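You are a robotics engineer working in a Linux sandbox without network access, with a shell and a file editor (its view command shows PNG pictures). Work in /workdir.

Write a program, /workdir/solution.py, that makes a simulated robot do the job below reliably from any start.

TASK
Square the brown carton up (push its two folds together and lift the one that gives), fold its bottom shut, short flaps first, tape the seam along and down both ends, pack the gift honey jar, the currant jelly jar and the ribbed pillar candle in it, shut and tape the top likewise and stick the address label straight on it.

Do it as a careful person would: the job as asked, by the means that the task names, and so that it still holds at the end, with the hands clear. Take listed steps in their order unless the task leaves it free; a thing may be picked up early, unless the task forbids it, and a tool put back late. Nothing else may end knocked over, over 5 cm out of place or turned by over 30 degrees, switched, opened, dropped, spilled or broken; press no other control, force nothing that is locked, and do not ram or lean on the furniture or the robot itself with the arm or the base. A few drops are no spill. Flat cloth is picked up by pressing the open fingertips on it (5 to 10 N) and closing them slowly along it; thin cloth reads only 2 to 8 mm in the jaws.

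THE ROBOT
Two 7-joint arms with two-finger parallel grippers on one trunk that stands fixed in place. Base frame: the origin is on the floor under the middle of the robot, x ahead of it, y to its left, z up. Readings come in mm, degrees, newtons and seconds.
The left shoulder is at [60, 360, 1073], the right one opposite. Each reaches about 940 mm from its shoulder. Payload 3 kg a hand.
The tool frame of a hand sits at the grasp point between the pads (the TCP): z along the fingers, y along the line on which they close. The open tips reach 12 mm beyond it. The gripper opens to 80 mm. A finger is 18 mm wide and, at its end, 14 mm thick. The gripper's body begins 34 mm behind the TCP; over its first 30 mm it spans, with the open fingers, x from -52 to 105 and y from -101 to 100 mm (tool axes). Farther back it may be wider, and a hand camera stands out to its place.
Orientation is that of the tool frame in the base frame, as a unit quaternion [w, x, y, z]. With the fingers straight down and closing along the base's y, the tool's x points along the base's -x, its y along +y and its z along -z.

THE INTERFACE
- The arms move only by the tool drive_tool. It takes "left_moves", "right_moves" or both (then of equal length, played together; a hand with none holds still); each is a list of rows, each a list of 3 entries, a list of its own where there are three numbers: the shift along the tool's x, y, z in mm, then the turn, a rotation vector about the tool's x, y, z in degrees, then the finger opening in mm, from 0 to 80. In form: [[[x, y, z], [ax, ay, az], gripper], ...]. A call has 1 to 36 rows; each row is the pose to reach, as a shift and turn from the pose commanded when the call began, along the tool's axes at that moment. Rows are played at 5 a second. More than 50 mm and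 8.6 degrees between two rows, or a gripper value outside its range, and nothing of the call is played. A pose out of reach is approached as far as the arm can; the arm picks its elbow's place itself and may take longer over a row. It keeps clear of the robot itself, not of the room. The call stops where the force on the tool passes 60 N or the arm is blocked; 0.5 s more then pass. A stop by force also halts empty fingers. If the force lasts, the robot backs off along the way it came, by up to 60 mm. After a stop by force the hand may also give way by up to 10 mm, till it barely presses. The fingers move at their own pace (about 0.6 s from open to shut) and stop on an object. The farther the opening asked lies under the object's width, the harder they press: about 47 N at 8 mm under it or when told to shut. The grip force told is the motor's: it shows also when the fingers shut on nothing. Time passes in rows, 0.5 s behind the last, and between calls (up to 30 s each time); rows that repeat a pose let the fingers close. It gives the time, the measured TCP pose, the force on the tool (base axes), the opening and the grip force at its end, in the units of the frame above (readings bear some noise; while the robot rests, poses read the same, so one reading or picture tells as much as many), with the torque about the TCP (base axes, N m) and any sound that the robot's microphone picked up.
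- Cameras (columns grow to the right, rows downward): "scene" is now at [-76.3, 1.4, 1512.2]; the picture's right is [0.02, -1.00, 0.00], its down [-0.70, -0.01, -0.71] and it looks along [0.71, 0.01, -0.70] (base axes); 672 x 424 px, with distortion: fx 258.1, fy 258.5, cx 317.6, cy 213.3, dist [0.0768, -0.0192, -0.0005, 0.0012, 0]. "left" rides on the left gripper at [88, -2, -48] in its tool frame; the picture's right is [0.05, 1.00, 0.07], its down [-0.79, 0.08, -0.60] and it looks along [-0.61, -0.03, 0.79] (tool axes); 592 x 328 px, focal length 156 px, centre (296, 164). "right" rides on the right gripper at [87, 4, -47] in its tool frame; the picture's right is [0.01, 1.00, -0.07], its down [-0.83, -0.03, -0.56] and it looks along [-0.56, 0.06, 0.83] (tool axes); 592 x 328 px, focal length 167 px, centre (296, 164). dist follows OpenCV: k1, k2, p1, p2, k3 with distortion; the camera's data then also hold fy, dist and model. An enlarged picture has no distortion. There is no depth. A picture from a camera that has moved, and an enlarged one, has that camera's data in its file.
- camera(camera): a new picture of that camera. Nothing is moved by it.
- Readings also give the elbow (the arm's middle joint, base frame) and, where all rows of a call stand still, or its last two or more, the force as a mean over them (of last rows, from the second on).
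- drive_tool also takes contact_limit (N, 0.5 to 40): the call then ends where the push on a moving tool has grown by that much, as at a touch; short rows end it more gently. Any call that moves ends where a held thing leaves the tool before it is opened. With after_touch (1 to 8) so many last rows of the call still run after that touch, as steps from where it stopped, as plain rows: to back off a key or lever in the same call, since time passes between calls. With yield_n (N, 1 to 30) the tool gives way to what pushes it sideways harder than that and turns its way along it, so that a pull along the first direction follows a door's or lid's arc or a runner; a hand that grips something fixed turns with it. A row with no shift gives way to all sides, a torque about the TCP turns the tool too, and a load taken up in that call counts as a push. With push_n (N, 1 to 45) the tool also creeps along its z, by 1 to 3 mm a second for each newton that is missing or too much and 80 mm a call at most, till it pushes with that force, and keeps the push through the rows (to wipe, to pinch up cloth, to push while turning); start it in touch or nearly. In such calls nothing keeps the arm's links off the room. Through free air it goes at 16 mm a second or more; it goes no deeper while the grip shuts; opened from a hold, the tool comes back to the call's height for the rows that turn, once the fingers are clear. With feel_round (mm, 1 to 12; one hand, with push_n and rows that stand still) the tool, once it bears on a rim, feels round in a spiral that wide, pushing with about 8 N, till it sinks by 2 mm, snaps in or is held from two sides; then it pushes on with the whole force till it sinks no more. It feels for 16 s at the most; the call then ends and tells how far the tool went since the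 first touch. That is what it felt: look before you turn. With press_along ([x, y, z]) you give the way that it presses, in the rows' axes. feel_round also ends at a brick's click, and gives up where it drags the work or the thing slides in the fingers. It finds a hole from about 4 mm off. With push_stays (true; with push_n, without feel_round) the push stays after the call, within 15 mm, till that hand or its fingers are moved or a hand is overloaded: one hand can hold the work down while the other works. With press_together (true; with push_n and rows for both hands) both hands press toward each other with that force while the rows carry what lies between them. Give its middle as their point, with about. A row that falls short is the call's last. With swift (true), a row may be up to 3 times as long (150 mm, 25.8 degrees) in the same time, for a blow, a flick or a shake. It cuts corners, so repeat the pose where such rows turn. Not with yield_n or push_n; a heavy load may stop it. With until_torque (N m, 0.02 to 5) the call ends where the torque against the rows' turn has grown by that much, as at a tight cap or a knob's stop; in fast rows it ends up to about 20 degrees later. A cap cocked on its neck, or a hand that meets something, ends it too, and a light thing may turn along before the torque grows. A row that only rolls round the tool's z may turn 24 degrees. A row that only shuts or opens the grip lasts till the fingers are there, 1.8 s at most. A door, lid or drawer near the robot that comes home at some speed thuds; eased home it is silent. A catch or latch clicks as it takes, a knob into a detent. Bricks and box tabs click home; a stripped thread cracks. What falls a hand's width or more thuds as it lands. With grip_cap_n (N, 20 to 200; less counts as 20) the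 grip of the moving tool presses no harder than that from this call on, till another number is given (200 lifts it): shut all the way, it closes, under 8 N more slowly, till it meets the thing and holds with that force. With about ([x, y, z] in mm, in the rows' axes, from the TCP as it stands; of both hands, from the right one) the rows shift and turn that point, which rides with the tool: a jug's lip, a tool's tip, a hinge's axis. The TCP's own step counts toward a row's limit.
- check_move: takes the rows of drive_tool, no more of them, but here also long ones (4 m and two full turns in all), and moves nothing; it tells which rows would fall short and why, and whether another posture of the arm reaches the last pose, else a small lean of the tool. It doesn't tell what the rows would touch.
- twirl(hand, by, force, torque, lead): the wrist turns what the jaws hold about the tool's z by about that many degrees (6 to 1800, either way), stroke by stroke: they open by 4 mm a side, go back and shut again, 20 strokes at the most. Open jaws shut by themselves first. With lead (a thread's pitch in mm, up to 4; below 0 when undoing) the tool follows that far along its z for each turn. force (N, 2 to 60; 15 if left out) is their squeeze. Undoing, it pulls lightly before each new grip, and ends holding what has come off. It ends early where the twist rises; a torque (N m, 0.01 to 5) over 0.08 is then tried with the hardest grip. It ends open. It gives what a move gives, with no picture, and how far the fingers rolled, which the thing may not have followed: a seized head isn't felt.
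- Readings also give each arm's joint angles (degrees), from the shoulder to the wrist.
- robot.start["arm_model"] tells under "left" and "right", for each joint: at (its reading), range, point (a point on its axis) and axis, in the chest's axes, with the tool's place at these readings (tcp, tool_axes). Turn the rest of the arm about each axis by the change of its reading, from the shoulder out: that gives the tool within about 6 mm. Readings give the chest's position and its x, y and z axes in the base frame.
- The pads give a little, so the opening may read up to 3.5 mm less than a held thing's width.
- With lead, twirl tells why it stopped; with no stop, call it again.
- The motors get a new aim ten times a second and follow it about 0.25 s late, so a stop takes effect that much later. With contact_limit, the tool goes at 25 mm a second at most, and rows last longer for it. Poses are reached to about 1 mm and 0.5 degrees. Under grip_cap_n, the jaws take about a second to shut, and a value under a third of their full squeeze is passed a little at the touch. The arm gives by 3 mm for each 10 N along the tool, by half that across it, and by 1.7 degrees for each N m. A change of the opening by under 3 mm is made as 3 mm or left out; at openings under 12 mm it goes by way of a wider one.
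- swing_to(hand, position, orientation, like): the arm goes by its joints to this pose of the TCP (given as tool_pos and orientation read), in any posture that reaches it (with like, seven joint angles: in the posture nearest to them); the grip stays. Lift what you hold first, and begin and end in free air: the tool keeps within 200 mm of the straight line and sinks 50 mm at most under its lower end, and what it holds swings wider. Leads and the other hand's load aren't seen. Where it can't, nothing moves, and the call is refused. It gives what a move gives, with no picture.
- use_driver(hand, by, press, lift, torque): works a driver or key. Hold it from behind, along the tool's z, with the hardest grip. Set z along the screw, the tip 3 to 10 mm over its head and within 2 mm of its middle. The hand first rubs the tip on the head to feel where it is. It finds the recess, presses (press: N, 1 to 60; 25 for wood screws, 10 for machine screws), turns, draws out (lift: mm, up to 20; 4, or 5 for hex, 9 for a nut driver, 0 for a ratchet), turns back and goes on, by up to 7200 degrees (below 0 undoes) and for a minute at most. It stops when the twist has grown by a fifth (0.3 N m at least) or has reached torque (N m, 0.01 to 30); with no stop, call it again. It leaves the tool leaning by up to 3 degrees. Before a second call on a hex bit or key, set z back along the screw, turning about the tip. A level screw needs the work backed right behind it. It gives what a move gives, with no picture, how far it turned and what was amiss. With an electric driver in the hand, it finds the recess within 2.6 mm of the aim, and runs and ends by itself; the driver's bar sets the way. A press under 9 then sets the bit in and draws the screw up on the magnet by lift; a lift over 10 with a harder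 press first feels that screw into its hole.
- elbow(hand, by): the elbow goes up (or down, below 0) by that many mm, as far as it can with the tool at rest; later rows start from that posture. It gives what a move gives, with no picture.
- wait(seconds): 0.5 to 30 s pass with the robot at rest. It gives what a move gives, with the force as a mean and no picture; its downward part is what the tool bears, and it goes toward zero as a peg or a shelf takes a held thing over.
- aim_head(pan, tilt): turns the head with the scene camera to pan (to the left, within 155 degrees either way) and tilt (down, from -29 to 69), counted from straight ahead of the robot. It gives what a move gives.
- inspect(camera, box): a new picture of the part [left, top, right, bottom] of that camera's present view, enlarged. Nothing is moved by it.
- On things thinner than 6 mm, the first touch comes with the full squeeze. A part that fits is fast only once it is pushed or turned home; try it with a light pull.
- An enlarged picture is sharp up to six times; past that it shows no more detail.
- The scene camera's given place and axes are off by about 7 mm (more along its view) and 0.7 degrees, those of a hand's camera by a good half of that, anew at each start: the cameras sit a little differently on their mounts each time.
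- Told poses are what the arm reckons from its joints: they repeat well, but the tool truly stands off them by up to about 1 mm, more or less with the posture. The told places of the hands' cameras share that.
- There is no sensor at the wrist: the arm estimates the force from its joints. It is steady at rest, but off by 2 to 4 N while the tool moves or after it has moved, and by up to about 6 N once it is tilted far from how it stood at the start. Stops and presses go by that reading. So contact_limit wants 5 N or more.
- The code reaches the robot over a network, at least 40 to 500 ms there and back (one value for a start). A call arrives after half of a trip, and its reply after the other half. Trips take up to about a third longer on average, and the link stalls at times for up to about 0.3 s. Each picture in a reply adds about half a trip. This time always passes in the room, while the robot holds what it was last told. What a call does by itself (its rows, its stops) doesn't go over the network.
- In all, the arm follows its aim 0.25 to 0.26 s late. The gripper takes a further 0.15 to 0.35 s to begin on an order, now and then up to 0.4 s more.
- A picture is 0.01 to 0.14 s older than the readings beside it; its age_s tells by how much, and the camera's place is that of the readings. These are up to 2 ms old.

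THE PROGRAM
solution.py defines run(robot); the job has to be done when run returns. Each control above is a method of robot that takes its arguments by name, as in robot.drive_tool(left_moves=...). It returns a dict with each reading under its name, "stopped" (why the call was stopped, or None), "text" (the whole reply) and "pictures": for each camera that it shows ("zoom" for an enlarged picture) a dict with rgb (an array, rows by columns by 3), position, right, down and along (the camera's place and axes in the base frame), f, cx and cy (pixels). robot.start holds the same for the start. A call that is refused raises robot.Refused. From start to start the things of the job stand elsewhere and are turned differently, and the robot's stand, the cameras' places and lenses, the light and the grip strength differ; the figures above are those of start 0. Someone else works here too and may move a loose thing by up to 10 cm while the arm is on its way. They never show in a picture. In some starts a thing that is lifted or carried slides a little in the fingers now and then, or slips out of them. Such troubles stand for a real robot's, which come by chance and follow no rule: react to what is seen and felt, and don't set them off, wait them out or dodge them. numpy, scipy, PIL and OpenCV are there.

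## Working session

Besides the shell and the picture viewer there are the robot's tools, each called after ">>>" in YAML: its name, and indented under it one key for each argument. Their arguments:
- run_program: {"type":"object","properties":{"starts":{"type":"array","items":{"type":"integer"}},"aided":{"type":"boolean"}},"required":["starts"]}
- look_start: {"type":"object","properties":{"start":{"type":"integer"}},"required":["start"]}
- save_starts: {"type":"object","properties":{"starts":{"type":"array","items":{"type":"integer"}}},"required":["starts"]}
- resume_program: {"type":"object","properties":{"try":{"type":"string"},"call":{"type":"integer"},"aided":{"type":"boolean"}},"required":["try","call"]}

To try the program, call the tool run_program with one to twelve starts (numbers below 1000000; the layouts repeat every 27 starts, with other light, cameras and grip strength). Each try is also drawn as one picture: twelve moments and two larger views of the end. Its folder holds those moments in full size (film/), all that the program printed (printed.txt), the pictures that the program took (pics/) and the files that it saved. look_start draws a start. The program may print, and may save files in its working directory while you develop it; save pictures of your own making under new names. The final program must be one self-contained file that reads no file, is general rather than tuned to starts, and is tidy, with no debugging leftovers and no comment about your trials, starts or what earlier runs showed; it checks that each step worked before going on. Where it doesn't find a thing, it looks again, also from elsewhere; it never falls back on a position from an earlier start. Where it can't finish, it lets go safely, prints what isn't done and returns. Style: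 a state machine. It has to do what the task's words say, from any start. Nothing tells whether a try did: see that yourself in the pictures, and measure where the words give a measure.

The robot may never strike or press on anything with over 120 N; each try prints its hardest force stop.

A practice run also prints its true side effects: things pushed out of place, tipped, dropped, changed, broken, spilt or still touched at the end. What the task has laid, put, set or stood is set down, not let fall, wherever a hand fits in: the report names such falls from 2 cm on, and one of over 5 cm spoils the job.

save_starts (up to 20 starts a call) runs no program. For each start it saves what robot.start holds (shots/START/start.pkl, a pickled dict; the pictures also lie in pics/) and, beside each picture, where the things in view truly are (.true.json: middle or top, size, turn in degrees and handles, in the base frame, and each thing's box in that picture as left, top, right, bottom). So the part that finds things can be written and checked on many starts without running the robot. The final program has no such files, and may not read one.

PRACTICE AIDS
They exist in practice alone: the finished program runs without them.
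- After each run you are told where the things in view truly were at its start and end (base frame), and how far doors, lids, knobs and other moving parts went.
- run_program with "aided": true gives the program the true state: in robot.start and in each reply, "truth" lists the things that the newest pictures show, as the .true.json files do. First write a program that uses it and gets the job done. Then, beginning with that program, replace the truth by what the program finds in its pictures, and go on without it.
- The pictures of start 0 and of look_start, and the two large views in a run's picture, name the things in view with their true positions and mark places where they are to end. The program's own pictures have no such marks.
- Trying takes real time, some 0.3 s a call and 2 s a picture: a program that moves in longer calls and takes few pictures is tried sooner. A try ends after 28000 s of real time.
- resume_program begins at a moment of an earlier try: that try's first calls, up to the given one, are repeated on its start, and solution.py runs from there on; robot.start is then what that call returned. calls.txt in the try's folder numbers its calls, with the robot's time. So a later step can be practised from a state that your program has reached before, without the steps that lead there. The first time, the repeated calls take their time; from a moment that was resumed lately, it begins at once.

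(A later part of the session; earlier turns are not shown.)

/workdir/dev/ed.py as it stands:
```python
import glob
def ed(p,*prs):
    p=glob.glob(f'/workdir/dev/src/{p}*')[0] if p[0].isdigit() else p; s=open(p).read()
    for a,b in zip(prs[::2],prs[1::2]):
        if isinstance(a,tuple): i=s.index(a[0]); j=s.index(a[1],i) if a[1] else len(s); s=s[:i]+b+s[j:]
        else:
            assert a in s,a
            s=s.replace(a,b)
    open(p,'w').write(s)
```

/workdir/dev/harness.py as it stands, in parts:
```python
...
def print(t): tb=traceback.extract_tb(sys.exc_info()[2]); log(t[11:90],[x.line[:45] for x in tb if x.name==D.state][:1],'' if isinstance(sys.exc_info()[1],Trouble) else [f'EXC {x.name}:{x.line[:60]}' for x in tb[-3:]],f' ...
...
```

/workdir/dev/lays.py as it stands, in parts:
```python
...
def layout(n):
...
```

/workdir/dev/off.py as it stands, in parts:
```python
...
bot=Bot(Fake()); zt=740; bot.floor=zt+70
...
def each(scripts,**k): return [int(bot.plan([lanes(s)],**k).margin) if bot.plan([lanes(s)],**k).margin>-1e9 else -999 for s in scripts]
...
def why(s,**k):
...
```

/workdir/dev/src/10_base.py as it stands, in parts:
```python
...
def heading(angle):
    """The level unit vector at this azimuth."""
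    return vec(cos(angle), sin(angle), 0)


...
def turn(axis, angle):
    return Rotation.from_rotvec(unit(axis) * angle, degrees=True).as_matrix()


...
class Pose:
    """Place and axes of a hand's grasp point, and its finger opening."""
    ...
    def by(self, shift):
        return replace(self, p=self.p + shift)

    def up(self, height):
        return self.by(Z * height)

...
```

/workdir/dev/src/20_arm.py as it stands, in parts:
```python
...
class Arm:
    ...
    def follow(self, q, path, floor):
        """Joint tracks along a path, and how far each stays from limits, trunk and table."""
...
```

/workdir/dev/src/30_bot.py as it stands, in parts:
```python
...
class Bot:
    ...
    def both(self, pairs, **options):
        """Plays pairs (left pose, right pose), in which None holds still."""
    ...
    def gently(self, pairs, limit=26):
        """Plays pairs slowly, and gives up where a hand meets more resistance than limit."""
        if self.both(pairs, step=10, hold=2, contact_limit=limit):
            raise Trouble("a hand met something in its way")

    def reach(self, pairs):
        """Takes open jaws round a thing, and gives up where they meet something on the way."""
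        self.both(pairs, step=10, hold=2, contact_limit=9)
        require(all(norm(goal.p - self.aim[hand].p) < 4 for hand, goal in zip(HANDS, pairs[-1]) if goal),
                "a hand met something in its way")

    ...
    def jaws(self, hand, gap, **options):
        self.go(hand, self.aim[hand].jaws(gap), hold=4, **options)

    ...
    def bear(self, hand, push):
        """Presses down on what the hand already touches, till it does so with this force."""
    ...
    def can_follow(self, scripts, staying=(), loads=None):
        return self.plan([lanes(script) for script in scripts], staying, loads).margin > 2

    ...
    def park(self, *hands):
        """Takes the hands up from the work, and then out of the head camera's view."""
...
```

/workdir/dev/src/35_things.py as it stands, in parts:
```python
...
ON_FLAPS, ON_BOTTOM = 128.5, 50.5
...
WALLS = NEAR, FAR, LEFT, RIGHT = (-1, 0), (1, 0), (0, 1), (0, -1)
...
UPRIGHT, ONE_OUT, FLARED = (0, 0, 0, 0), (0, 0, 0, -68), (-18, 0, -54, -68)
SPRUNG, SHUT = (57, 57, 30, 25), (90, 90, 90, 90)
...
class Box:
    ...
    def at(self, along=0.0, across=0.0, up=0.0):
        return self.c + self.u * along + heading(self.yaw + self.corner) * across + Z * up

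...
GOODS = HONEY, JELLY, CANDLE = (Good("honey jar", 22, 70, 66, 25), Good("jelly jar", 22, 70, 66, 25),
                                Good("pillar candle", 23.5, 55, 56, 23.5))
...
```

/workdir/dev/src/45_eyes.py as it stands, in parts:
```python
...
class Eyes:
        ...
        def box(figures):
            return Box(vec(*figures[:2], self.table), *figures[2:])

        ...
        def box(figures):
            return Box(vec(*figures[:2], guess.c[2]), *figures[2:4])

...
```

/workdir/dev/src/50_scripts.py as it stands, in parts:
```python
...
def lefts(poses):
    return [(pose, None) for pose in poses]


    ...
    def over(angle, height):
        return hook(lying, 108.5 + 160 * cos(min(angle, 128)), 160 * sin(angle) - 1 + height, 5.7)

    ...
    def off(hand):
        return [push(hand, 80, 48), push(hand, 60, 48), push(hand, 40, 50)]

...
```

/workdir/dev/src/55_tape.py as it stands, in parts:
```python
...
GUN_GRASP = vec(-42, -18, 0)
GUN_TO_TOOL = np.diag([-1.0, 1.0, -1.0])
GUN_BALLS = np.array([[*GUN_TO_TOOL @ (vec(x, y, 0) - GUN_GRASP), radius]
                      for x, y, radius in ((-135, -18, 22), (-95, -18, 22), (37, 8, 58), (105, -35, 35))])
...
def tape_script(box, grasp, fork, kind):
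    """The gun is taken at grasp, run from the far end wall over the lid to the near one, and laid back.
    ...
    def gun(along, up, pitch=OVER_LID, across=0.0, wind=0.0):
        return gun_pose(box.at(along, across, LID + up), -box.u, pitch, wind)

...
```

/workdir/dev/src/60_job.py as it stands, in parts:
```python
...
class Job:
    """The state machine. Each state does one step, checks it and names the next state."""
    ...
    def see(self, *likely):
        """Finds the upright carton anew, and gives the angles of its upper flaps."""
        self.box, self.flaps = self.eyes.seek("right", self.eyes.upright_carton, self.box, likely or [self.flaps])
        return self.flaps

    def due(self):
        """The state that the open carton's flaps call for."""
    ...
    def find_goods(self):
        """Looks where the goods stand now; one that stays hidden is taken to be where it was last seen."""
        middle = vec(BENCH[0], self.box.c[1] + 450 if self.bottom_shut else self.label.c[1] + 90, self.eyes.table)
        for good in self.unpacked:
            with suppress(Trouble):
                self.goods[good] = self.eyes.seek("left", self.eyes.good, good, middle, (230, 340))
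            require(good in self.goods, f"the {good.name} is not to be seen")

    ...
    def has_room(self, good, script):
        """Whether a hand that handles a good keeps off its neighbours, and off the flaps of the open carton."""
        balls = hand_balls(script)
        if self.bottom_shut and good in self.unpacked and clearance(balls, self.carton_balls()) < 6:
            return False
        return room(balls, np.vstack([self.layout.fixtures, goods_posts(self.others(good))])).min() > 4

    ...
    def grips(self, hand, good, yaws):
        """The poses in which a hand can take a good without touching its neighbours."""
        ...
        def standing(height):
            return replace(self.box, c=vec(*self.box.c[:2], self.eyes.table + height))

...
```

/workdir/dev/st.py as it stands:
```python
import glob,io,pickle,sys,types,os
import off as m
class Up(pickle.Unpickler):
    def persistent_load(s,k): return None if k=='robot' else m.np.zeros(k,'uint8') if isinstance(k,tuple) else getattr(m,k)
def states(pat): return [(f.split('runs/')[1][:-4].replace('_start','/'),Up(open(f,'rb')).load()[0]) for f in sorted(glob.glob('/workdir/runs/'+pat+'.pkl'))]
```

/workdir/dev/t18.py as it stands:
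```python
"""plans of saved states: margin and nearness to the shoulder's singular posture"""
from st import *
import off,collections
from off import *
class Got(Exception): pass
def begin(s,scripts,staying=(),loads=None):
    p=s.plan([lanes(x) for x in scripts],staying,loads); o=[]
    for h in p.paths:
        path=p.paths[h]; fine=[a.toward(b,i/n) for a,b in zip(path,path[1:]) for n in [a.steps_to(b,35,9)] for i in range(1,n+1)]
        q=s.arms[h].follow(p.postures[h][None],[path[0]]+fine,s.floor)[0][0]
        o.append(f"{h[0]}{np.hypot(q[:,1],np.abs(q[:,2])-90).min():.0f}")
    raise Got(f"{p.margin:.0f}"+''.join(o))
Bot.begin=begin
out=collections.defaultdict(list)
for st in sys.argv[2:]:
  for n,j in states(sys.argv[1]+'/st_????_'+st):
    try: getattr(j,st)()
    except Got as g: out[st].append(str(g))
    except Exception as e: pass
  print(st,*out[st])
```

```bash
cd /workdir/dev; cat > e1.py <<'E'
from ed import ed
ed('20','''    def follow(self, q, path, floor):
        """Joint tracks along a path, and how far each stays from limits, trunk and table."""
''','''    def follow(self, q, path, floor, laden=False):
        """Joint tracks along a path, and how far each stays from limits, trunk and table.

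        A laden arm cannot swing out of a bad posture, so it also shuns the one in which its shoulder may flip over.
        """
''','''                margin = np.minimum(margin, np.where(miss > 3, -miss, spare))
''','''                if laden:
                    spare = np.minimum(spare, np.hypot(q[:, 1], np.abs(q[:, 2]) - 90) / 4)
                margin = np.minimum(margin, np.where(miss > 3, -miss, spare))
''')
ed('30','arm.follow(postures, path, self.floor)','arm.follow(postures, path, self.floor, load is not None)')
E
python e1.py; python t18.py '09[04]_*' fetch_gun; cat > t8.py <<'E'
from st import *
import off
from off import *
for n,j in states(sys.argv[1]+'/st_*_fetch_gun')[:int(sys.argv[2])]:
    off.bot=j.bot; gun=j.gun
    grasp = Pose(gun.at(*GUN_GRASP[:2], 28), turn(Z, gun.yaw) @ GUN_TO_TOOL, 0)
    sc=[tape_script(j.box, grasp, j.bot.aim["left"], kind) for kind in (0, 1, -1)]
    k=dict(staying=["left"], loads={"right": GUN_BALLS})
    e=each(sc,**k)
    print(n[:16],j.box.c[:2],j.layout.spot[:2],int(j.box.yaw),gun.c[:2],int(gun.yaw),e,why(sc[int(np.argmax(e))],**k))
E
python t8.py '096*' 1;  python t8.py '094_start95' 2
```

```text
fetch_gun 12l78r57 14l85r58 10l70r53 11l81r42 11l76r43 9l83r38 14l71r60 13l81r59 10l78r67 12l82r55 12l69r64 10l73r49 13l74r54 17l84r70 10l70r48 13l76r56 8l74r69 12l79r58 14l72r59 15l72r59 13l83r53 11l70r59 12l74r50 15l72r62 15l82r61 12l70r57 13l76r53 11l70r72 12l84r49 7l72r41 13l82r50 10l70r54 10l75r63 15l81r60 9l69r61 13l83r51 13l80r64 11l83r48 14l72r60 18l77r73 10l70r56 9l83r49
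096/84/st_0313_f [694. -95.] [ 660. -150.] -34 [ 755. -691.] -41 [-23, -23, -183] -24 | left 31 (j4 31 @change2; trunk 67 @bring1) | right -24 (j5 0 @finish3; trunk 27 @back0) | apart 49 @start2 l7/end- hh 44
094/95/st_0200_f [ 678. -184.] [ 670. -190.] -26 [ 768. -716.] -2 [9, 9, 9] 10 | left 28 (j4 28 @change2; trunk 52 @bring0) | right 10 (j4 10 @finish4; trunk 57 @back0) | apart 62 @start2 l7/end- hh 57
094/95/st_0506_f [ 677. -189.] [ 670. -190.] -30 [ 760. -717.] -4 [14, 14, 14] 15 | left 24 (j4 24 @finish2; trunk 44 @rise1) | right 15 (j4 15 @finish3; trunk 61 @back0) | apart 72 @start2 l7/end- hh 67
```

```bash
cd /workdir/dev; cat > e1.py <<'E'
from ed import ed
ed('60','''        bot.gently(script["keep"])
        bot.bear("right", 26)
''','''        if self.flaps[WALLS.index(RIGHT)] < 10:
            bot.gently(script["keep"])
            bot.bear("right", 26)
''')
ed('35','(57, 57, 30, 25)','(57, 57, 45, 33)')
ed('60','''        self.see(*set(product(*zip(self.flaps, self.aimed_flaps))))
''','''        covered = [SHUT[:2] + SPRUNG[2:]] if self.aimed_flaps == SPRUNG else []
        self.see(*set(product(*zip(self.flaps, self.aimed_flaps))), *covered)
''')
E
python e1.py; grep -n SPRUNG src/*.py | cut -c1-140; python b.py -r 94/84 239 -r 94/84 267 -s tape
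```

```text
src/35_things.py:16:SPRUNG, SHUT = (57, 57, 45, 33), (90, 90, 90, 90)
src/60_job.py:370:        covered = [SHUT[:2] + SPRUNG[2:]] if self.aimed_flaps == SPRUNG else []
src/60_job.py:427:        self.aimed_flaps = *SPRUNG[:2], *self.flaps[2:]
src/60_job.py:467:        bot, self.aimed_flaps = self.bot, SPRUNG
resume 094_start84 call 239
resume 094_start84 call 267
ok
```

>>> resume_program:
  try: "094_start84"
  call: 267
  aided: true

```text
start 84: the program ran to its end; ended at 592 s after 36 calls; force stops 0; side effects: parcel back bottom is still touched; parcel front bottom is still touched; parcel gun is still touched; picture: runs/097_start84/film.png
truly, at the start (base frame, mm): brown carton middle [680.0, -236.0, 741.0], turned -79.0 degrees; gift honey jar middle [690.0, -37.0, 774.0], turned 170.0 degrees; brown carton inside top [639.0, -245.0, 823.0], turned -79.0 degrees; currant jelly jar middle [639.0, 101.0, 774.0], turned -45.0 degrees; ribbed pillar candle middle [598.0, 13.0, 769.0], turned 45.0 degrees; address label middle [861.0, -31.0, 815.0], turned -98.0 degrees; brown carton back bottom flap middle [625.0, -411.0, 751.0], turned to 0.0 degrees (shut 90.0, open 0.0); brown carton front bottom flap middle [593.0, -254.0, 741.0], turned to 0.0 degrees (shut 90.0, open 0.0); brown carton left bottom flap middle [591.0, -224.0, 748.0], turned to 0.0 degrees (shut 90.0, open 0.0); brown carton back wall middle [712.0, -393.0, 751.0], turned to 178.0 degrees (shut 90.0, open 0.0); parcel string ball middle [786.0, 276.0, 770.0], turned -72.0 degrees; brown carton left wall middle [674.0, -207.0, 748.0], turned to 2.0 degrees (shut 90.0, open 0.0); brown carton back top flap middle [799.0, -375.0, 751.0], turned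 to 0.0 degrees (shut 90.0, open 0.0)
truly, at the end (base frame, mm): brown carton middle [637.0, -209.0, 868.0], turned -30.0 degrees; gift honey jar middle [671.0, 170.0, 775.0], turned 170.0 degrees; brown carton inside top [678.0, -138.0, 911.0], turned -30.0 degrees; currant jelly jar middle [661.0, 74.0, 775.0], turned -45.0 degrees; ribbed pillar candle middle [585.0, 170.0, 769.0], turned 45.0 degrees; address label middle [861.0, -31.0, 815.0], turned -98.0 degrees; brown carton left bottom flap middle [616.0, -102.0, 913.0], turned to 90.0 degrees (shut 90.0, open 0.0); brown carton left wall middle [580.0, -82.0, 868.0], turned to 90.0 degrees (shut 90.0, open 0.0); red tape gun middle [640.0, -368.0, 1007.0], turned -28.0 degrees; brown carton back bottom flap middle [698.0, -102.0, 916.0], turned to 90.3 degrees (shut 90.0, open 0.0); brown carton front bottom flap middle [657.0, -173.0, 916.0], turned to 90.3 degrees (shut 90.0, open 0.0); brown carton back wall middle [718.0, -66.0, 868.0], turned to 90.0 degrees (shut 90.0, open 0.0); brown carton left top flap middle [580.0, -82.0, 784.0], turned to 0.0 degrees (shut 90.0, open 0.0); brown carton right bottom flap middle [740.0, -173.0, 913.0], turned to 90.0 degrees (shut 90.0, open 0.0); brown carton front top flap middle [638.0, -208.0, 780.0], turned to 1.7 degrees (shut 90.0, open 0.0); brown carton back top flap middle [718.0, -66.0, 780.0], turned to 0.2 degrees (shut 90.0, open 0.0)
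truly, parts that move: brown carton back bottom flap turns from 90 (shut) to 0 (open) degrees: 0 at the start, 0 to 90.3 on the way, 90.3 at the end; brown carton front bottom flap turns from 90 (shut) to 0 (open) degrees: 0 at the start, 0 to 90.3 on the way, 90.3 at the end; brown carton left bottom flap turns from 90 (shut) to 0 (open) degrees: 0 at the start, 0 to 90.1 on the way, 90 at the end; brown carton back wall turns from 90 (shut) to 0 (open) degrees: 178 at the start, 89.8 to 178 on the way, 90 at the end; brown carton left wall turns from 90 (shut) to 0 (open) degrees: 2 at the start, 2 to 90.2 on the way, 90 at the end; brown carton back top flap turns from 90 (shut) to 0 (open) degrees: 0 at the start, -0.2 to 0.9 on the way, 0.2 at the end; brown carton left top flap turns from 90 (shut) to 0 (open) degrees: 0 at the start, 0 to 0 on the way, 0 at the end; brown carton right bottom flap turns from 90 (shut) to 0 (open) degrees: 87.6 at the start, 87.6 to 90 on the way, 90 at the end
```

>>> resume_program:
  try: "094_start84"
  call: 239
  aided: true

```text
start 84: the program ran to its end; ended at 501 s after 36 calls; force stops 0; side effects: parcel back bottom is still touched; parcel front bottom is still touched; parcel gun is still touched; picture: runs/098_start84/film.png
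truly, at the start (base frame, mm): brown carton middle [680.0, -236.0, 741.0], turned -79.0 degrees; gift honey jar middle [690.0, -37.0, 774.0], turned 170.0 degrees; brown carton inside top [639.0, -245.0, 823.0], turned -79.0 degrees; currant jelly jar middle [639.0, 101.0, 774.0], turned -45.0 degrees; ribbed pillar candle middle [598.0, 13.0, 769.0], turned 45.0 degrees; address label middle [861.0, -31.0, 815.0], turned -98.0 degrees; brown carton back bottom flap middle [625.0, -411.0, 751.0], turned to 0.0 degrees (shut 90.0, open 0.0); brown carton front bottom flap middle [593.0, -254.0, 741.0], turned to 0.0 degrees (shut 90.0, open 0.0); brown carton left bottom flap middle [591.0, -224.0, 748.0], turned to 0.0 degrees (shut 90.0, open 0.0); brown carton back wall middle [712.0, -393.0, 751.0], turned to 178.0 degrees (shut 90.0, open 0.0); parcel string ball middle [786.0, 276.0, 770.0], turned -72.0 degrees; brown carton left wall middle [674.0, -207.0, 748.0], turned to 2.0 degrees (shut 90.0, open 0.0); brown carton back top flap middle [799.0, -375.0, 751.0], turned to 0.0 degrees (shut 90.0, open 0.0)
truly, at the end (base frame, mm): brown carton middle [635.0, -218.0, 868.0], turned -26.0 degrees; gift honey jar middle [671.0, 170.0, 775.0], turned 170.0 degrees; brown carton inside top [670.0, -144.0, 911.0], turned -26.0 degrees; currant jelly jar middle [661.0, 74.0, 775.0], turned -45.0 degrees; ribbed pillar candle middle [585.0, 170.0, 769.0], turned 45.0 degrees; address label middle [861.0, -31.0, 815.0], turned -98.0 degrees; brown carton left bottom flap middle [607.0, -115.0, 913.0], turned to 90.0 degrees (shut 90.0, open 0.0); brown carton left wall middle [571.0, -96.0, 868.0], turned to 88.8 degrees (shut 90.0, open 0.0); red tape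 gun middle [647.0, -376.0, 1007.0], turned -24.0 degrees; brown carton front bottom flap middle [652.0, -181.0, 916.0], turned to 90.3 degrees (shut 90.0, open 0.0); brown carton back bottom flap middle [691.0, -109.0, 916.0], turned to 90.3 degrees (shut 90.0, open 0.0); brown carton back wall middle [709.0, -72.0, 868.0], turned to 91.2 degrees (shut 90.0, open 0.0); brown carton left top flap middle [571.0, -96.0, 784.0], turned to 0.0 degrees (shut 90.0, open 0.0); brown carton front top flap middle [635.0, -217.0, 780.0], turned to 1.9 degrees (shut 90.0, open 0.0); brown carton back top flap middle [708.0, -72.0, 780.0], turned to 0.1 degrees (shut 90.0, open 0.0); label feeder middle [887.0, -35.0, 777.0], turned -98.0 degrees
truly, parts that move: brown carton back bottom flap turns from 90 (shut) to 0 (open) degrees: 0 at the start, -4.4 to 90.3 on the way, 90.3 at the end; brown carton front bottom flap turns from 90 (shut) to 0 (open) degrees: 0 at the start, -135.7 to 90.3 on the way, 90.3 at the end; brown carton left bottom flap turns from 90 (shut) to 0 (open) degrees: 0 at the start, -0.5 to 116.1 on the way, 90 at the end; brown carton back wall turns from 90 (shut) to 0 (open) degrees: 178 at the start, 45 to 178 on the way, 91.2 at the end; brown carton left wall turns from 90 (shut) to 0 (open) degrees: 2 at the start, 2 to 135 on the way, 88.8 at the end; brown carton back top flap turns from 90 (shut) to 0 (open) degrees: 0 at the start, -0.4 to 3 on the way, 0.1 at the end; brown carton left top flap turns from 90 (shut) to 0 (open) degrees: 0 at the start, 0 to 0 on the way, 0 at the end; brown carton front top flap turns from 90 (shut) to 0 (open) degrees: 0 at the start, -2 to 2.6 on the way, 1.9 at the end
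```

```bash
cd /workdir/runs; cut -c1-200 097*/log.txt 098*/log.txt; sed -n 18,26p 098*/joints.txt
```

```text
=find_carton@267
   upri 677,-137,-30,88 [nan,nan,nan,nan] tilt 90 e -4,2,0,2 [47,54,-1,35] fit 0.34
=fold_long@269
   upri 677,-137,-30,90 [90,90,90,90] tilt 90 e 0,0,1,0 [0,-0,1,3] fit 0.48
=find_gun@290
=fetch_gun@292
== tape @301 t=592
    end backB=90 frontB=90 frontT=2 leftB=90 leftW=90 rightB=90 ('637,-209,868', -30.0, 90) 
=fold_long@239
   upri 672,-145,-26,89 [90,nan,90,90] tilt 90 e 0,1,1,1 [0,90,2,4] fit 0.48
=find_gun@262
=fetch_gun@264
== tape @273 t=501
    end backB=90 frontB=90 frontT=2 leftB=90 leftW=89 ('635,-218,868', -26.0, 90) ('670,-144,911', -26.0)
257 35,32,8,97,-9,44,21 | -54,54,68,116,-42,27,-122 | 696,-200,934
258 35,32,8,96,-9,44,20 | -87,51,97,124,-32,46,-130 | 636,-315,1084
259 35,32,8,96,-9,44,20 | -88,51,97,124,-32,46,-130 | 636,-315,1083
260 35,32,8,96,-9,44,20 | -15,-34,0,117,0,96,-15 | 400,-450,1300
265 35,32,8,96,-9,44,20 | -15,-34,0,117,0,96,-15 | 400,-450,1300
266 35,32,8,96,-9,44,20 | -11,6,-15,112,2,63,14 | 582,-614,1069
267 35,32,8,96,-9,44,21 | -14,42,-16,81,13,59,9 | 712,-676,917
269 35,32,8,96,-9,44,21 | -15,51,-14,81,15,50,8 | 713,-678,812
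270 35,32,8,96,-9,44,21 | -16,56,-13,79,15,46,7 | 713,-677,768
```

```bash
cd /workdir/dev; cat > e1.py <<'E'
from ed import ed
ed('60','''        covered = [SHUT[:2] + SPRUNG[2:]] if self.aimed_flaps == SPRUNG else []
        self.see(*set(product(*zip(self.flaps, self.aimed_flaps))), *covered)
''','''        self.see(*set(product(*zip(self.flaps, self.aimed_flaps))))
''','''            return "hold_shut"
        return self.due()
''','''            return "hold_shut"
        return "fold_long" if self.aimed_flaps == SPRUNG else self.due()
''','''        if min(near, far) > 40 or min(near, far, left) > 20:
''','''        if min(near, far) > 40:
''','''        self.box = standing(ON_BOTTOM)
''','''        self.box, self.aimed_flaps = standing(ON_BOTTOM), UPRIGHT
''')
E
python e1.py; cat src/45_eyes.py | sed -n 1,200p; sed -n '/^_fg=/,$p' harness.py; sed -n 1,12p ../runs/084_start0/log.txt | cut -c1-160;  grep -A8 "stand_good@" ../runs/087_start10/log.txt | head -20 | cut -c1-160
```

```text
# ---------------------------------------------------------------- finding things

BENCH, BENCH_HALF = vec(720, -170, 0), (270, 720)
TABLE_TOP = 32.0
MOUNT_DOUBT = vec(0.7, 0.7, 0.7, 6, 6, 9)
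LOOKOUTS = {"left": vec(520, 150, 400), "right": vec(520, -330, 400)}


class Eyes:
    """Finds the things of the job. Each finder raises Trouble where it does not see its thing."""

    def __init__(self, bot):
        self.bot = bot
        self.camera = "scene"
        self.lenses = dict(bot.now["pictures"])
        self.mounts = {camera: np.zeros(6) for camera in self.lenses}
        self.held_at = {hand: bot.pose(hand) for hand in HANDS}
        self.table = 750.0
        self.fit = 0.0

    def look(self, middle, half, camera=None, height=0.0):
        """An enlarged picture of the room around a point."""
        camera = camera or self.camera
        corners = middle + np.array(list(product((-1, 1), repeat=3))) * (*np.broadcast_to(half, 2), height)
        if camera in HANDS:
            now, then = self.bot.pose(camera), self.held_at[camera]
            corners = then.p + (corners - now.p) @ now.R @ then.R.T
        lens = View(self.lenses[camera], self.mounts[camera])
        pixels = np.clip(lens.pixel(corners), 0, lens.size)
        extent = lens.size * np.clip(((np.ptp(pixels, axis=0) + 8) / lens.size).max(), 1 / 6, 1)
        low = np.clip((pixels.min(0) + pixels.max(0) - extent) / 2, 0, lens.size - extent)
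        reply = self.bot.call("inspect", camera=camera, box=[int(edge) for edge in (*low, *(low + extent))])
        return View(reply["pictures"]["zoom"], self.mounts[camera])

    def seek(self, hand, finder, *arguments):
        """Runs a finder with the head camera and, where that fails, with the camera of a hand held over the table."""
        with suppress(Trouble):
            return finder(*arguments)
        self.bot.go(hand, replace(PARKED[hand], p=LOOKOUTS[hand] + Z * self.table), hold=2)
        self.camera = hand
        try:
            return finder(*arguments)
        finally:
            self.camera = "scene"
            self.bot.go(hand, PARKED[hand])

    def overview(self):
        return self.look(BENCH + Z * self.table, BENCH_HALF)

    def sight_fingers(self, camera, hand):
        pose = self.bot.pose(hand)
        view = self.look(pose.p, 100 if camera == "scene" else (12, 55), camera, 15)
        return [(view.picture, *seen) for seen in finger_pixels(view, pose, 45 if camera == "scene" else 14)]

    def calibrate(self, camera, sightings):
        """Finds how a camera truly sits, from where it saw fingers. Tells how many of the sightings agree."""
        def misses(mount):
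            views = [View(picture, mount) for picture, _, _ in sightings]
            return np.reshape([(view.pixel(point) - pixel) * norm(point - view.eye) / view.focal
                               for view, (_, point, pixel) in zip(views, sightings)], (-1, 2))

        def faults(mount, trust):
            return np.r_[(misses(mount) * trust[:, None]).ravel() / 0.6, mount / MOUNT_DOUBT]

        mount = np.zeros(6)
        for leeway in (40, 20, 10, 5, 3, 3):
            trust = 1 / (1 + (misses(mount) ** 2).sum(1) / leeway ** 2)
            mount = least_squares(faults, mount, args=[trust]).x
        self.mounts[camera] = mount
        return int((trust > 0.5).sum())

    def arm_balls(self):
        return np.vstack([self.bot.arms[hand].balls(self.bot.joints(hand)) for hand in HANDS])

    def flat_carton(self):
        """The flat carton, roughly: where the picture of the whole bench shows its edges best."""
        def tried(yaw):
            parts = lying_slabs(Box(middle, yaw, 2))
            score = support(view, edge_marks(parts), parts, NO_BALLS, shifts)
            return score.max(), Box(middle + shifts[score.argmax()], yaw, 2)

        view, middle, shifts = self.overview(), BENCH + Z * self.table, grid(np.zeros(3), (200, 500), 7).reshape(-1, 3)
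        score, box = max(map(tried, range(-159, -20, 3)), key=lambda found: found[0])
        require(score > 0.55, "the flat carton is not to be seen")
        return box

    def fitted(self, view, shape, guesses, doubt):
        """The figures of the carton that fit best: near one of the guesses or, if clearly better, farther off."""
        balls = self.arm_balls()
        fits = [(*fit_slabs(view, shape, guess, doubt, balls), 0.04) for guess in guesses]
        if len(fits) > 1 or fits[0][1] < 0.5:
            fits += [(*fit_slabs(view, shape, search_slabs(view, shape, guess, balls), doubt, balls), 0)
                     for guess in guesses]
        figures, self.fit, _ = max(fits, key=lambda found: found[1] + found[2])
        require(self.fit > 0.33, "the carton is not to be seen as it should be")
        return figures

    def lying_carton(self, guess, doubt=(10, 10, 2, 0.1), other_corners=()):
        def box(figures):
            return Box(vec(*figures[:2], self.table), *figures[2:])

        rise = sin(guess.corner)
        view = self.look(guess.at(80 * cos(guess.corner), 0, 80 * rise), (190, 215), height=50 * rise)
        guesses = [(*guess.c[:2], guess.yaw, corner) for corner in (guess.corner, *other_corners)]
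        return box(self.fitted(view, lambda figures: lying_slabs(box(figures)), guesses, doubt))

    def upright_carton(self, guess, likely):
        """The carton and the angles of its upper flaps, which are expected near one of the likely sets."""
        def box(figures):
            return Box(vec(*figures[:2], guess.c[2]), *figures[2:4])

        lower = UPRIGHT if guess.c[2] > self.table + 100 else SHUT
        corner, doubts = guess.corner, (2, 8, 8, 8, 8)
        if min(map(min, likely)) > 80:
            corner, doubts = np.clip(corner, 88.7, 91.3), (0.7, 0.5, 0.5, 3, 3)
        view = self.look(guess.at(up=20 - 20 * cos(lower[0])), (150, 200), height=100)
        figures = self.fitted(view, lambda figures: slabs(box(figures), figures[4:], lower),
                              [(*guess.c[:2], guess.yaw, corner, *flaps) for flaps in likely], (9, 9, 2.5, *doubts))
        return box(figures), figures[4:]

    def is_shut(self, box):
        """Whether the right long flap, which faces the camera, shows at no open angle."""
        view, balls, no_shift = self.look(box.at(up=LID), 170), self.arm_balls(), np.zeros((1, 3))
        shapes = [slabs(box, (90, 90, 90, angle), SHUT) for angle in range(-84, 67, 3)]
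        return all(support(view, edge_marks(parts[RIGHT_FLAP])[:, FREE_EDGES], parts, balls, no_shift)[0] < 0.65
                   for parts in shapes)

    def seam_is_taped(self, box):
        view = self.look(box.at(up=LID), 140, height=30)
        return shows_tape(view, box, [(along, LID) for along in range(-100, 101, 10)])

    def end_is_taped(self, box, end, camera):
        view = self.look(box.at(end * HALF_LENGTH, 0, 20), 70, camera, 40)
        return shows_tape(view, box, [(end * HALF_LENGTH, LID - down) for down in range(12, 29, 2)])

    def table_edge(self, flat):
        """The table's front edge, as a Box on it whose u points over the table."""
        def change(edge, height):
            line = edge.at(up=height) + np.arange(-450, 450, 10)[:, None] * edge.v
            colour = view.colour(line + depths[:, None, None] * edge.u)
            return contrast(np.median(colour[:-3] - colour[3:], 1), 0, 0.15)

        view, depths, edges = self.overview(), np.arange(0, -230, -2.0), []
        for yaw in np.arange(-20, 20.1, 0.5):
            edge = Box(flat.at(80) - X * 70, yaw)
            score = change(edge, 0) + change(edge, -TABLE_TOP)
            edges.append((score.max(), Box(edge.at(depths[score.argmax()] - 3), yaw)))
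        score, edge = max(edges, key=lambda found: found[0])
        require(score > 0.4, "the table's edge is not to be seen")
        return edge

    def label(self):
        """The address label on its feeder: a light oblong of its size with a dark surround."""
        view, points = self.overview(), grid(BENCH + vec(60, 0, self.table + LABEL_HEIGHT), BENCH_HALF, 2)
        for level in np.arange(4.0, 5.3, 0.2):
            for rough in light_oblongs(view, points, level, 2):
                if lightness_beside(view, rough, -5) > 1.7 * lightness_beside(view, rough, 10):
                    if label := self.label_near(rough):
                        return label
        raise Trouble("the address label is not to be seen")

    def label_near(self, rough, camera=None):
        """The label, if it lies flat near a place."""
        view = self.look(rough.c, 90, camera)
        paper = np.percentile(np.exp(view.colour(grid(rough.c, 30, 2)).min(-1)), 75)
        level = math.log((paper + lightness_beside(view, rough, 10)) / 2)
        return next(light_oblongs(view, grid(rough.c, 85, 0.5), level, 0.5), None)

    def gun(self):
        """The tape gun; u runs from the handle to the roller. Overturned, it is mirrored: its corner is -90."""
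        overview = self.overview()
        for finder in self.gun_in, self.overturned_gun_in:
            with suppress(Trouble):
                rough = finder(overview, BENCH, BENCH_HALF, 2.5)
                return finder(self.look(rough.at(-35, 0, 40), 140), rough.c, 200, 1)
        raise Trouble("the tape gun is not to be seen")

    def gun_in(self, view, middle, half, step):
        """The tape gun, by its red hub and handle."""
        points = grid(vec(*middle[:2], self.table + GUN_HUB[2]), half, step)
        red = broad(is_red(view.colour(points)) & view.shows(points), 5 / step)
        parts = [rectangle(patch) for patch in patches(red, points, 1500 / step ** 2)]
        stem = np.subtract(GUN_HUB, GUN_HANDLE)
        for (hub, _, across, narrow), (handle, _, length, _) in permutations(parts, 2):
            way = hub - view.onto(handle, self.table + GUN_HANDLE[2])
            if 42 < narrow <= across < 90 and 90 < length < 180 and abs(norm(way) - norm(stem)) < 30:
                yaw = azimuth(way) - math.degrees(math.asin(stem[1] / norm(way[:2])))
                return Box(hub - turn(Z, yaw) @ GUN_HUB, yaw)
        raise Trouble("the tape gun is not to be seen")

    def overturned_gun_in(self, view, middle, half, step):
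        """The tape gun with its plate up, by its red handle and the roll of tape at one end of that."""
        def orange(gun):
            roll = gun.at(*GUN_HUB[:2], 28) + ring(azimuth(view.eye - gun.c) + np.arange(-80, 81, 10)) * 50
            return np.percentile(view.colour(roll) @ vec(1, 0, -1), 60)

        points = grid(vec(*middle[:2], self.table), half, step)
        red = is_red(view.colour(points + Z * 17)) & is_red(view.colour(points + Z * 41)) & view.shows(points)
=prepare@0
   cal scene 8 8 -0.1,-0.3,0.2,3.4,5.9,12.3
   cal left 2 2 0.1,-0.1,-0.2,-1.4,-3.8,-3.0
   cal right 2 2 -0.0,0.0,0.2,-2.7,2.6,4.8
=feel_table@13
=survey@20
=clear_way@30
 [38] carry:17 l 652,-60,900 F-1,-0,0 g25 STOP  row 4 (left hand): the held thing left the tool; the commanded pose is now
clear_way: stopped in row 4 (left hand): the held thing left the tool; the comm ['self.move_aside(min(self.in_way, key=lambda g']  @38
=survey@43
   good jel [652.0, -23.0, 769.0]90 FAIL
   good jel [652.0, -23.0, 769.0]90 FAIL
=stand_good@374
 [376] stand_good:6 r 688,-252,848 F2,4,2 g80 STOP  row 12 (right hand): the force on the tool passed its limit at 72 N (the r
stand_good: stopped in row 12 (right hand): the force on the tool passed its li ['bot.both(script["approach"], step=25)']  @376
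=find_good@380
   good hon [629.0, -144.0, 782.0]0 FAIL
=pack@384
   plan 1/2 margin -93
   plan 0/6 margin -60
pack: a hand met something in its way ['self.move_aside(waiting[0], self.carton_balls']  @392
```

```bash
cd /workdir/dev; sed -n 208,266p src/45_eyes.py; cat aid.py | head -12; sed -n 1,62p src/58_room.py
```

```text
    def likenesses(self, view, good, middle, half, least):
        """Where things with this good's top stand, within half of a middle that lies on the same level."""
        def tops(around, half, step, least):
            return round_tops(view, grid(around, half, step), good.radius, COLOURED[good], least)

        return [tops(top, 2, 0.5, 0)[0] - Z * good.top for top in tops(middle + Z * good.top, half, 1.5, least)]

    def good(self, good, middle, half):
        """Where a good stands, within half of a middle."""
        view = self.look(middle + Z * 35, np.maximum(half, 120), height=35)
        for place in self.likenesses(view, good, middle, half, 0.48):
            if has_neck(view, place + Z * good.top) != (good is CANDLE):
                return place
        raise Trouble(f"the {good.name} is not to be seen")

    def good_near(self, good, middle, half, others, camera=None):
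        """Where a good stands that was last at middle; others are the places of the other goods."""
        view = self.look(middle + Z * good.top, max(100, half - 25), camera)
        for place in self.likenesses(view, good, middle, 18, 0.3) or self.likenesses(view, good, middle, half, 0.48):
            if all(norm(place - other) > 38 for other in others):
                return place
        raise Trouble(f"the {good.name} is not to be seen where it was")

    def fallen_good(self, good, middle, others):
        """A good that lies on its side near a place: its middle, and as u the way to its top."""
        def lying(yaw):
            box = Box(middle + Z * good.body, yaw)
            back = np.array([box.at(along * good.top, across) + unit(view.eye - box.c) * 20
                             for along in (-0.4, -0.2, 0, 0.2, 0.4) for across in (-14, -7, 0, 7, 14)])
            colours = view.colour(back + shifts[:, None])
            coloured = COLOURED[good](colours)
            score = support(view, lying_outline(box, good, view.eye), NO_SLABS, NO_BALLS, shifts)
            i = np.argmax(score := score * np.minimum(1, 2.5 * coloured.mean(1)))
            hues = np.where(coloured[i], hue(colours[i]), -1)
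            return score[i], Box(box.c + shifts[i], yaw + 180 * (np.median(hues[:5]) > np.median(hues[-5:])))

        view, shifts = self.look(middle, 190), grid(np.zeros(3), 180, 2).reshape(-1, 3)
        balls = np.array([[*other + Z * 35, 38] for other in others]).reshape(-1, 4)
        shifts = shifts[~hidden(middle + Z * good.body + shifts, view.eye, NO_SLABS, balls)]
        score, box = max(map(lying, range(0, 180, 5)), key=lambda found: found[0])
        require(score > 0.5, f"the {good.name} is not to be seen, standing or lying")
        return box

    def bare_places(self, view, edge, start, goods):
        """Places with only table or goods all round: no other thing there, nor the table's end, crosses the grain."""
        step = 3
        across = (start - edge.c) @ edge.v + np.arange(0, 800, step)
        points = edge.c + np.arange(6, 330, step)[:, None, None] * edge.u + across[:, None] * edge.v
        colour = ndimage.uniform_filter1d(view.colour(points), 3, 0)
        change = np.roll(colour, 1, 1) - np.roll(colour, -1, 1)
        marked = np.linalg.norm(change, axis=2) > 0.17
        balls = np.array([[*place + Z * up, 36] for place in goods for up in (5, 35, 65)])
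        marked &= ~hidden(points.reshape(-1, 3), view.eye, NO_SLABS, balls).reshape(marked.shape)
        marks, _ = ndimage.label(marked, np.ones((3, 3)))
        bare = (~marked | (np.bincount(marks.ravel())[marks] < 12)) & view.shows(points)
        ends = np.linalg.norm(np.median(change * view.shows(points)[..., None], 0), axis=1)
        bare[:, 330 // step + np.argmax(ends[330 // step:-1]):] = False
        free = ndimage.distance_transform_edt(np.pad(bare, 1))[1:-1, 1:-1] * step > 42
        return points[::4, ::4][free[::4, ::4]]
def true_upright(guess,flaps,bottom):
    T=D.truth; th=corner_truth()
    if 'brown carton inside' in T: c=T['brown carton inside']; p=vec(*c['top'])
    else: c=T['brown carton']; p=min((vec(*c['centre'])+k*81.5*heading(c['yaw']+90) for k in(1,-1)),key=lambda q:norm(q-guess.c))
    p=p+heading(c['yaw'])*163*cos(th)/2; p[2]=guess.c[2]
    names=[f'brown carton {w} {"bottom" if bottom else "top"} flap' for w in(('left','right','back','front') if bottom else('left','right','front','back'))]
    return Box(p,guess.yaw+wrap(c['yaw']-guess.yaw,180),th if bottom else 180-th),vec(*[T[n]['now'] if n in T else np.nan for n in names]),T['brown carton']['tilt']
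def cmp(name,s,a,r):
    T=D.truth
    if name=='lying_carton':
        c=T['brown carton inside']; t=Box(Box(vec(*c['top']),c['yaw']).at(0,42,-83),c['yaw'],corner_truth())
        return f'{fmt(t.c[:2])},{t.yaw:.0f},{t.corner:.0f}'+(f' e {fmt(r.c-t.c)},{r.yaw-t.yaw:.0f},{r.corner-t.corner:.0f}' if r else ''),None


# ---------------------------------------------------------------- room on the table

SHOULDERS = {"left": vec(60, 360), "right": vec(60, -360)}
HANDIEST, WORK_YAW, LYING_YAW = vec(660, -150), -26.0, -63.0
NUDGES = list(product((LEFT, FAR), (0, 30, -30, 60, -60), (30, 60, 90, 120)))


def stretch(hand, point):
    return norm(point[:2] - SHOULDERS[hand])


def hand_balls(script):
    """Balls that cover the hands all through a script."""
    balls = []
    for pose in filter(None, (pose for part in script.values() for pair in part for pose in pair)):
        hand = np.vstack([HAND_BALLS, [[0, side * (pose.gap / 2 + 7), 2, 10] for side in (-1, 1)]])
        balls.append(np.c_[pose.p + hand[:, :3] @ pose.R.T, hand[:, 3]])
    return np.vstack(balls)


def card_balls(*shapes):
    return np.pad(edge_marks(np.vstack(shapes))[0][::5], ((0, 0), (0, 1)))


def room(balls, posts):
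    """How far balls stay from each of some upright posts (x, y, top, radius)."""
    beside = np.linalg.norm(balls[:, None, :2] - posts[:, :2], axis=2) - posts[:, 3]
    above = balls[:, None, 2] - posts[:, 2]
    return (np.where(above > 0, np.hypot(np.maximum(beside, 0), above), beside) - balls[:, 3:]).min(0)


def goods_posts(places):
    return np.array([[*place + Z * 70, 27] for place in places]).reshape(-1, 4)


@dataclass
class Opening:
    """How the flat carton is to be opened: the nudge due first, where it is to lie, and the room this takes."""
    nudge: dict | None
    lying: Box
    balls: np.ndarray


class Layout:
    """Finds room for the work between the table's edge, the label's feeder and the tape gun."""

    def __init__(self, edge, label, gun):
        self.edge = edge
        feeder = [[*label.at(along, across), 22] for along in (-14, 26, 66) for across in (-40, 0, 40)]
        feeder += [[*label.at(-38, across), 20] for across in (-20, 20)]
        parts = ((37, 8, 56), (105, -35, 25), (139, -54, 14), (-40, -18, 18), (-90, -18, 16), (-140, -18, 16))
        self.fixtures = np.array(feeder + [[*gun.at(along, across, 54), radius] for along, across, radius in parts])
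        self.spot, self.work_balls = self._work_spot()

    def inside(self, point):
        return (point - self.edge.c) @ self.edge.u

    def _work_spot(self):
        """Where the carton is to stand, and balls for all that comes low over the table there."""
        high, low = (Box(vec(*HANDIEST, self.edge.c[2] + up), WORK_YAW) for up in (ON_FLAPS, ON_BOTTOM))
```

```bash
cd /workdir/dev; cat > x.py <<'E'
_survey=Job.survey
def topple(s):
    bot=s.bot; k=s.__dict__.setdefault('k',0); s.k+=1
    if k==3: return 'end'
    rng=np.random.default_rng(int(s.flat.c[0])+k); good=GOODS[k]; s.troubles.clear(); s.visits.clear()
    s.find_goods(); place=s.goods[good]; sc=[]
    for yaw,grip in s.grips('left',good,rng.uniform(0,360,14)):
        for sg in (1,-1):
            d=heading(yaw)*sg; piv=place+d*25
            def tl(a): T=turn(np.cross(Z,d),a); return Pose(piv+T@(grip.p-piv)+Z*4,T@grip.R,0)
            e=tl(48); x={'approach':lefts([grip.up(100).jaws(80)]),'reach':lefts([grip.jaws(66)]),'tip':lefts([tl(0),tl(25),e]),'leave':lefts([e.by(-e.R[:,2]*40).jaws(80),e.by(-e.R[:,2]*40+Z*80).jaws(80)])}
            if s.has_room(good,x): sc.append(x)
    if not bot.can_follow(sc): return 'topple'
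    x=bot.begin(sc); bot.both(x['approach']); bot.reach(x['reach']); bot.jaws('left',0,grip_cap_n=28); bot.both(x['tip'],step=15); bot.jaws('left',80); bot.both(x['leave']); bot.park()
    s.handled,s.let_go_at=good,place
    return 'find_good'
def survey(s):
    if 'k' not in s.__dict__: _survey(s)
    return 'topple'
Job.topple=topple; Job.survey=survey
_step=Job.step
def step(s,st):
    r=_step(s,st)
    return 'topple' if r=='end' and st in('stand_good','find_good') else r
Job.step=step
E
python b.py; grep -n "fallen" harness.py aid.py | cut -c1-200
```

```text
ok
aid.py:59:_fg=Eyes.fallen_good
aid.py:60:def fallen_good(s,good,*a):
aid.py:62:    log('   fallen',fmt(r.c),r.yaw,[(x['centre'],x['yaw'],x['tilt']) for x in t]); return r
aid.py:63:Eyes.fallen_good=fallen_good
```

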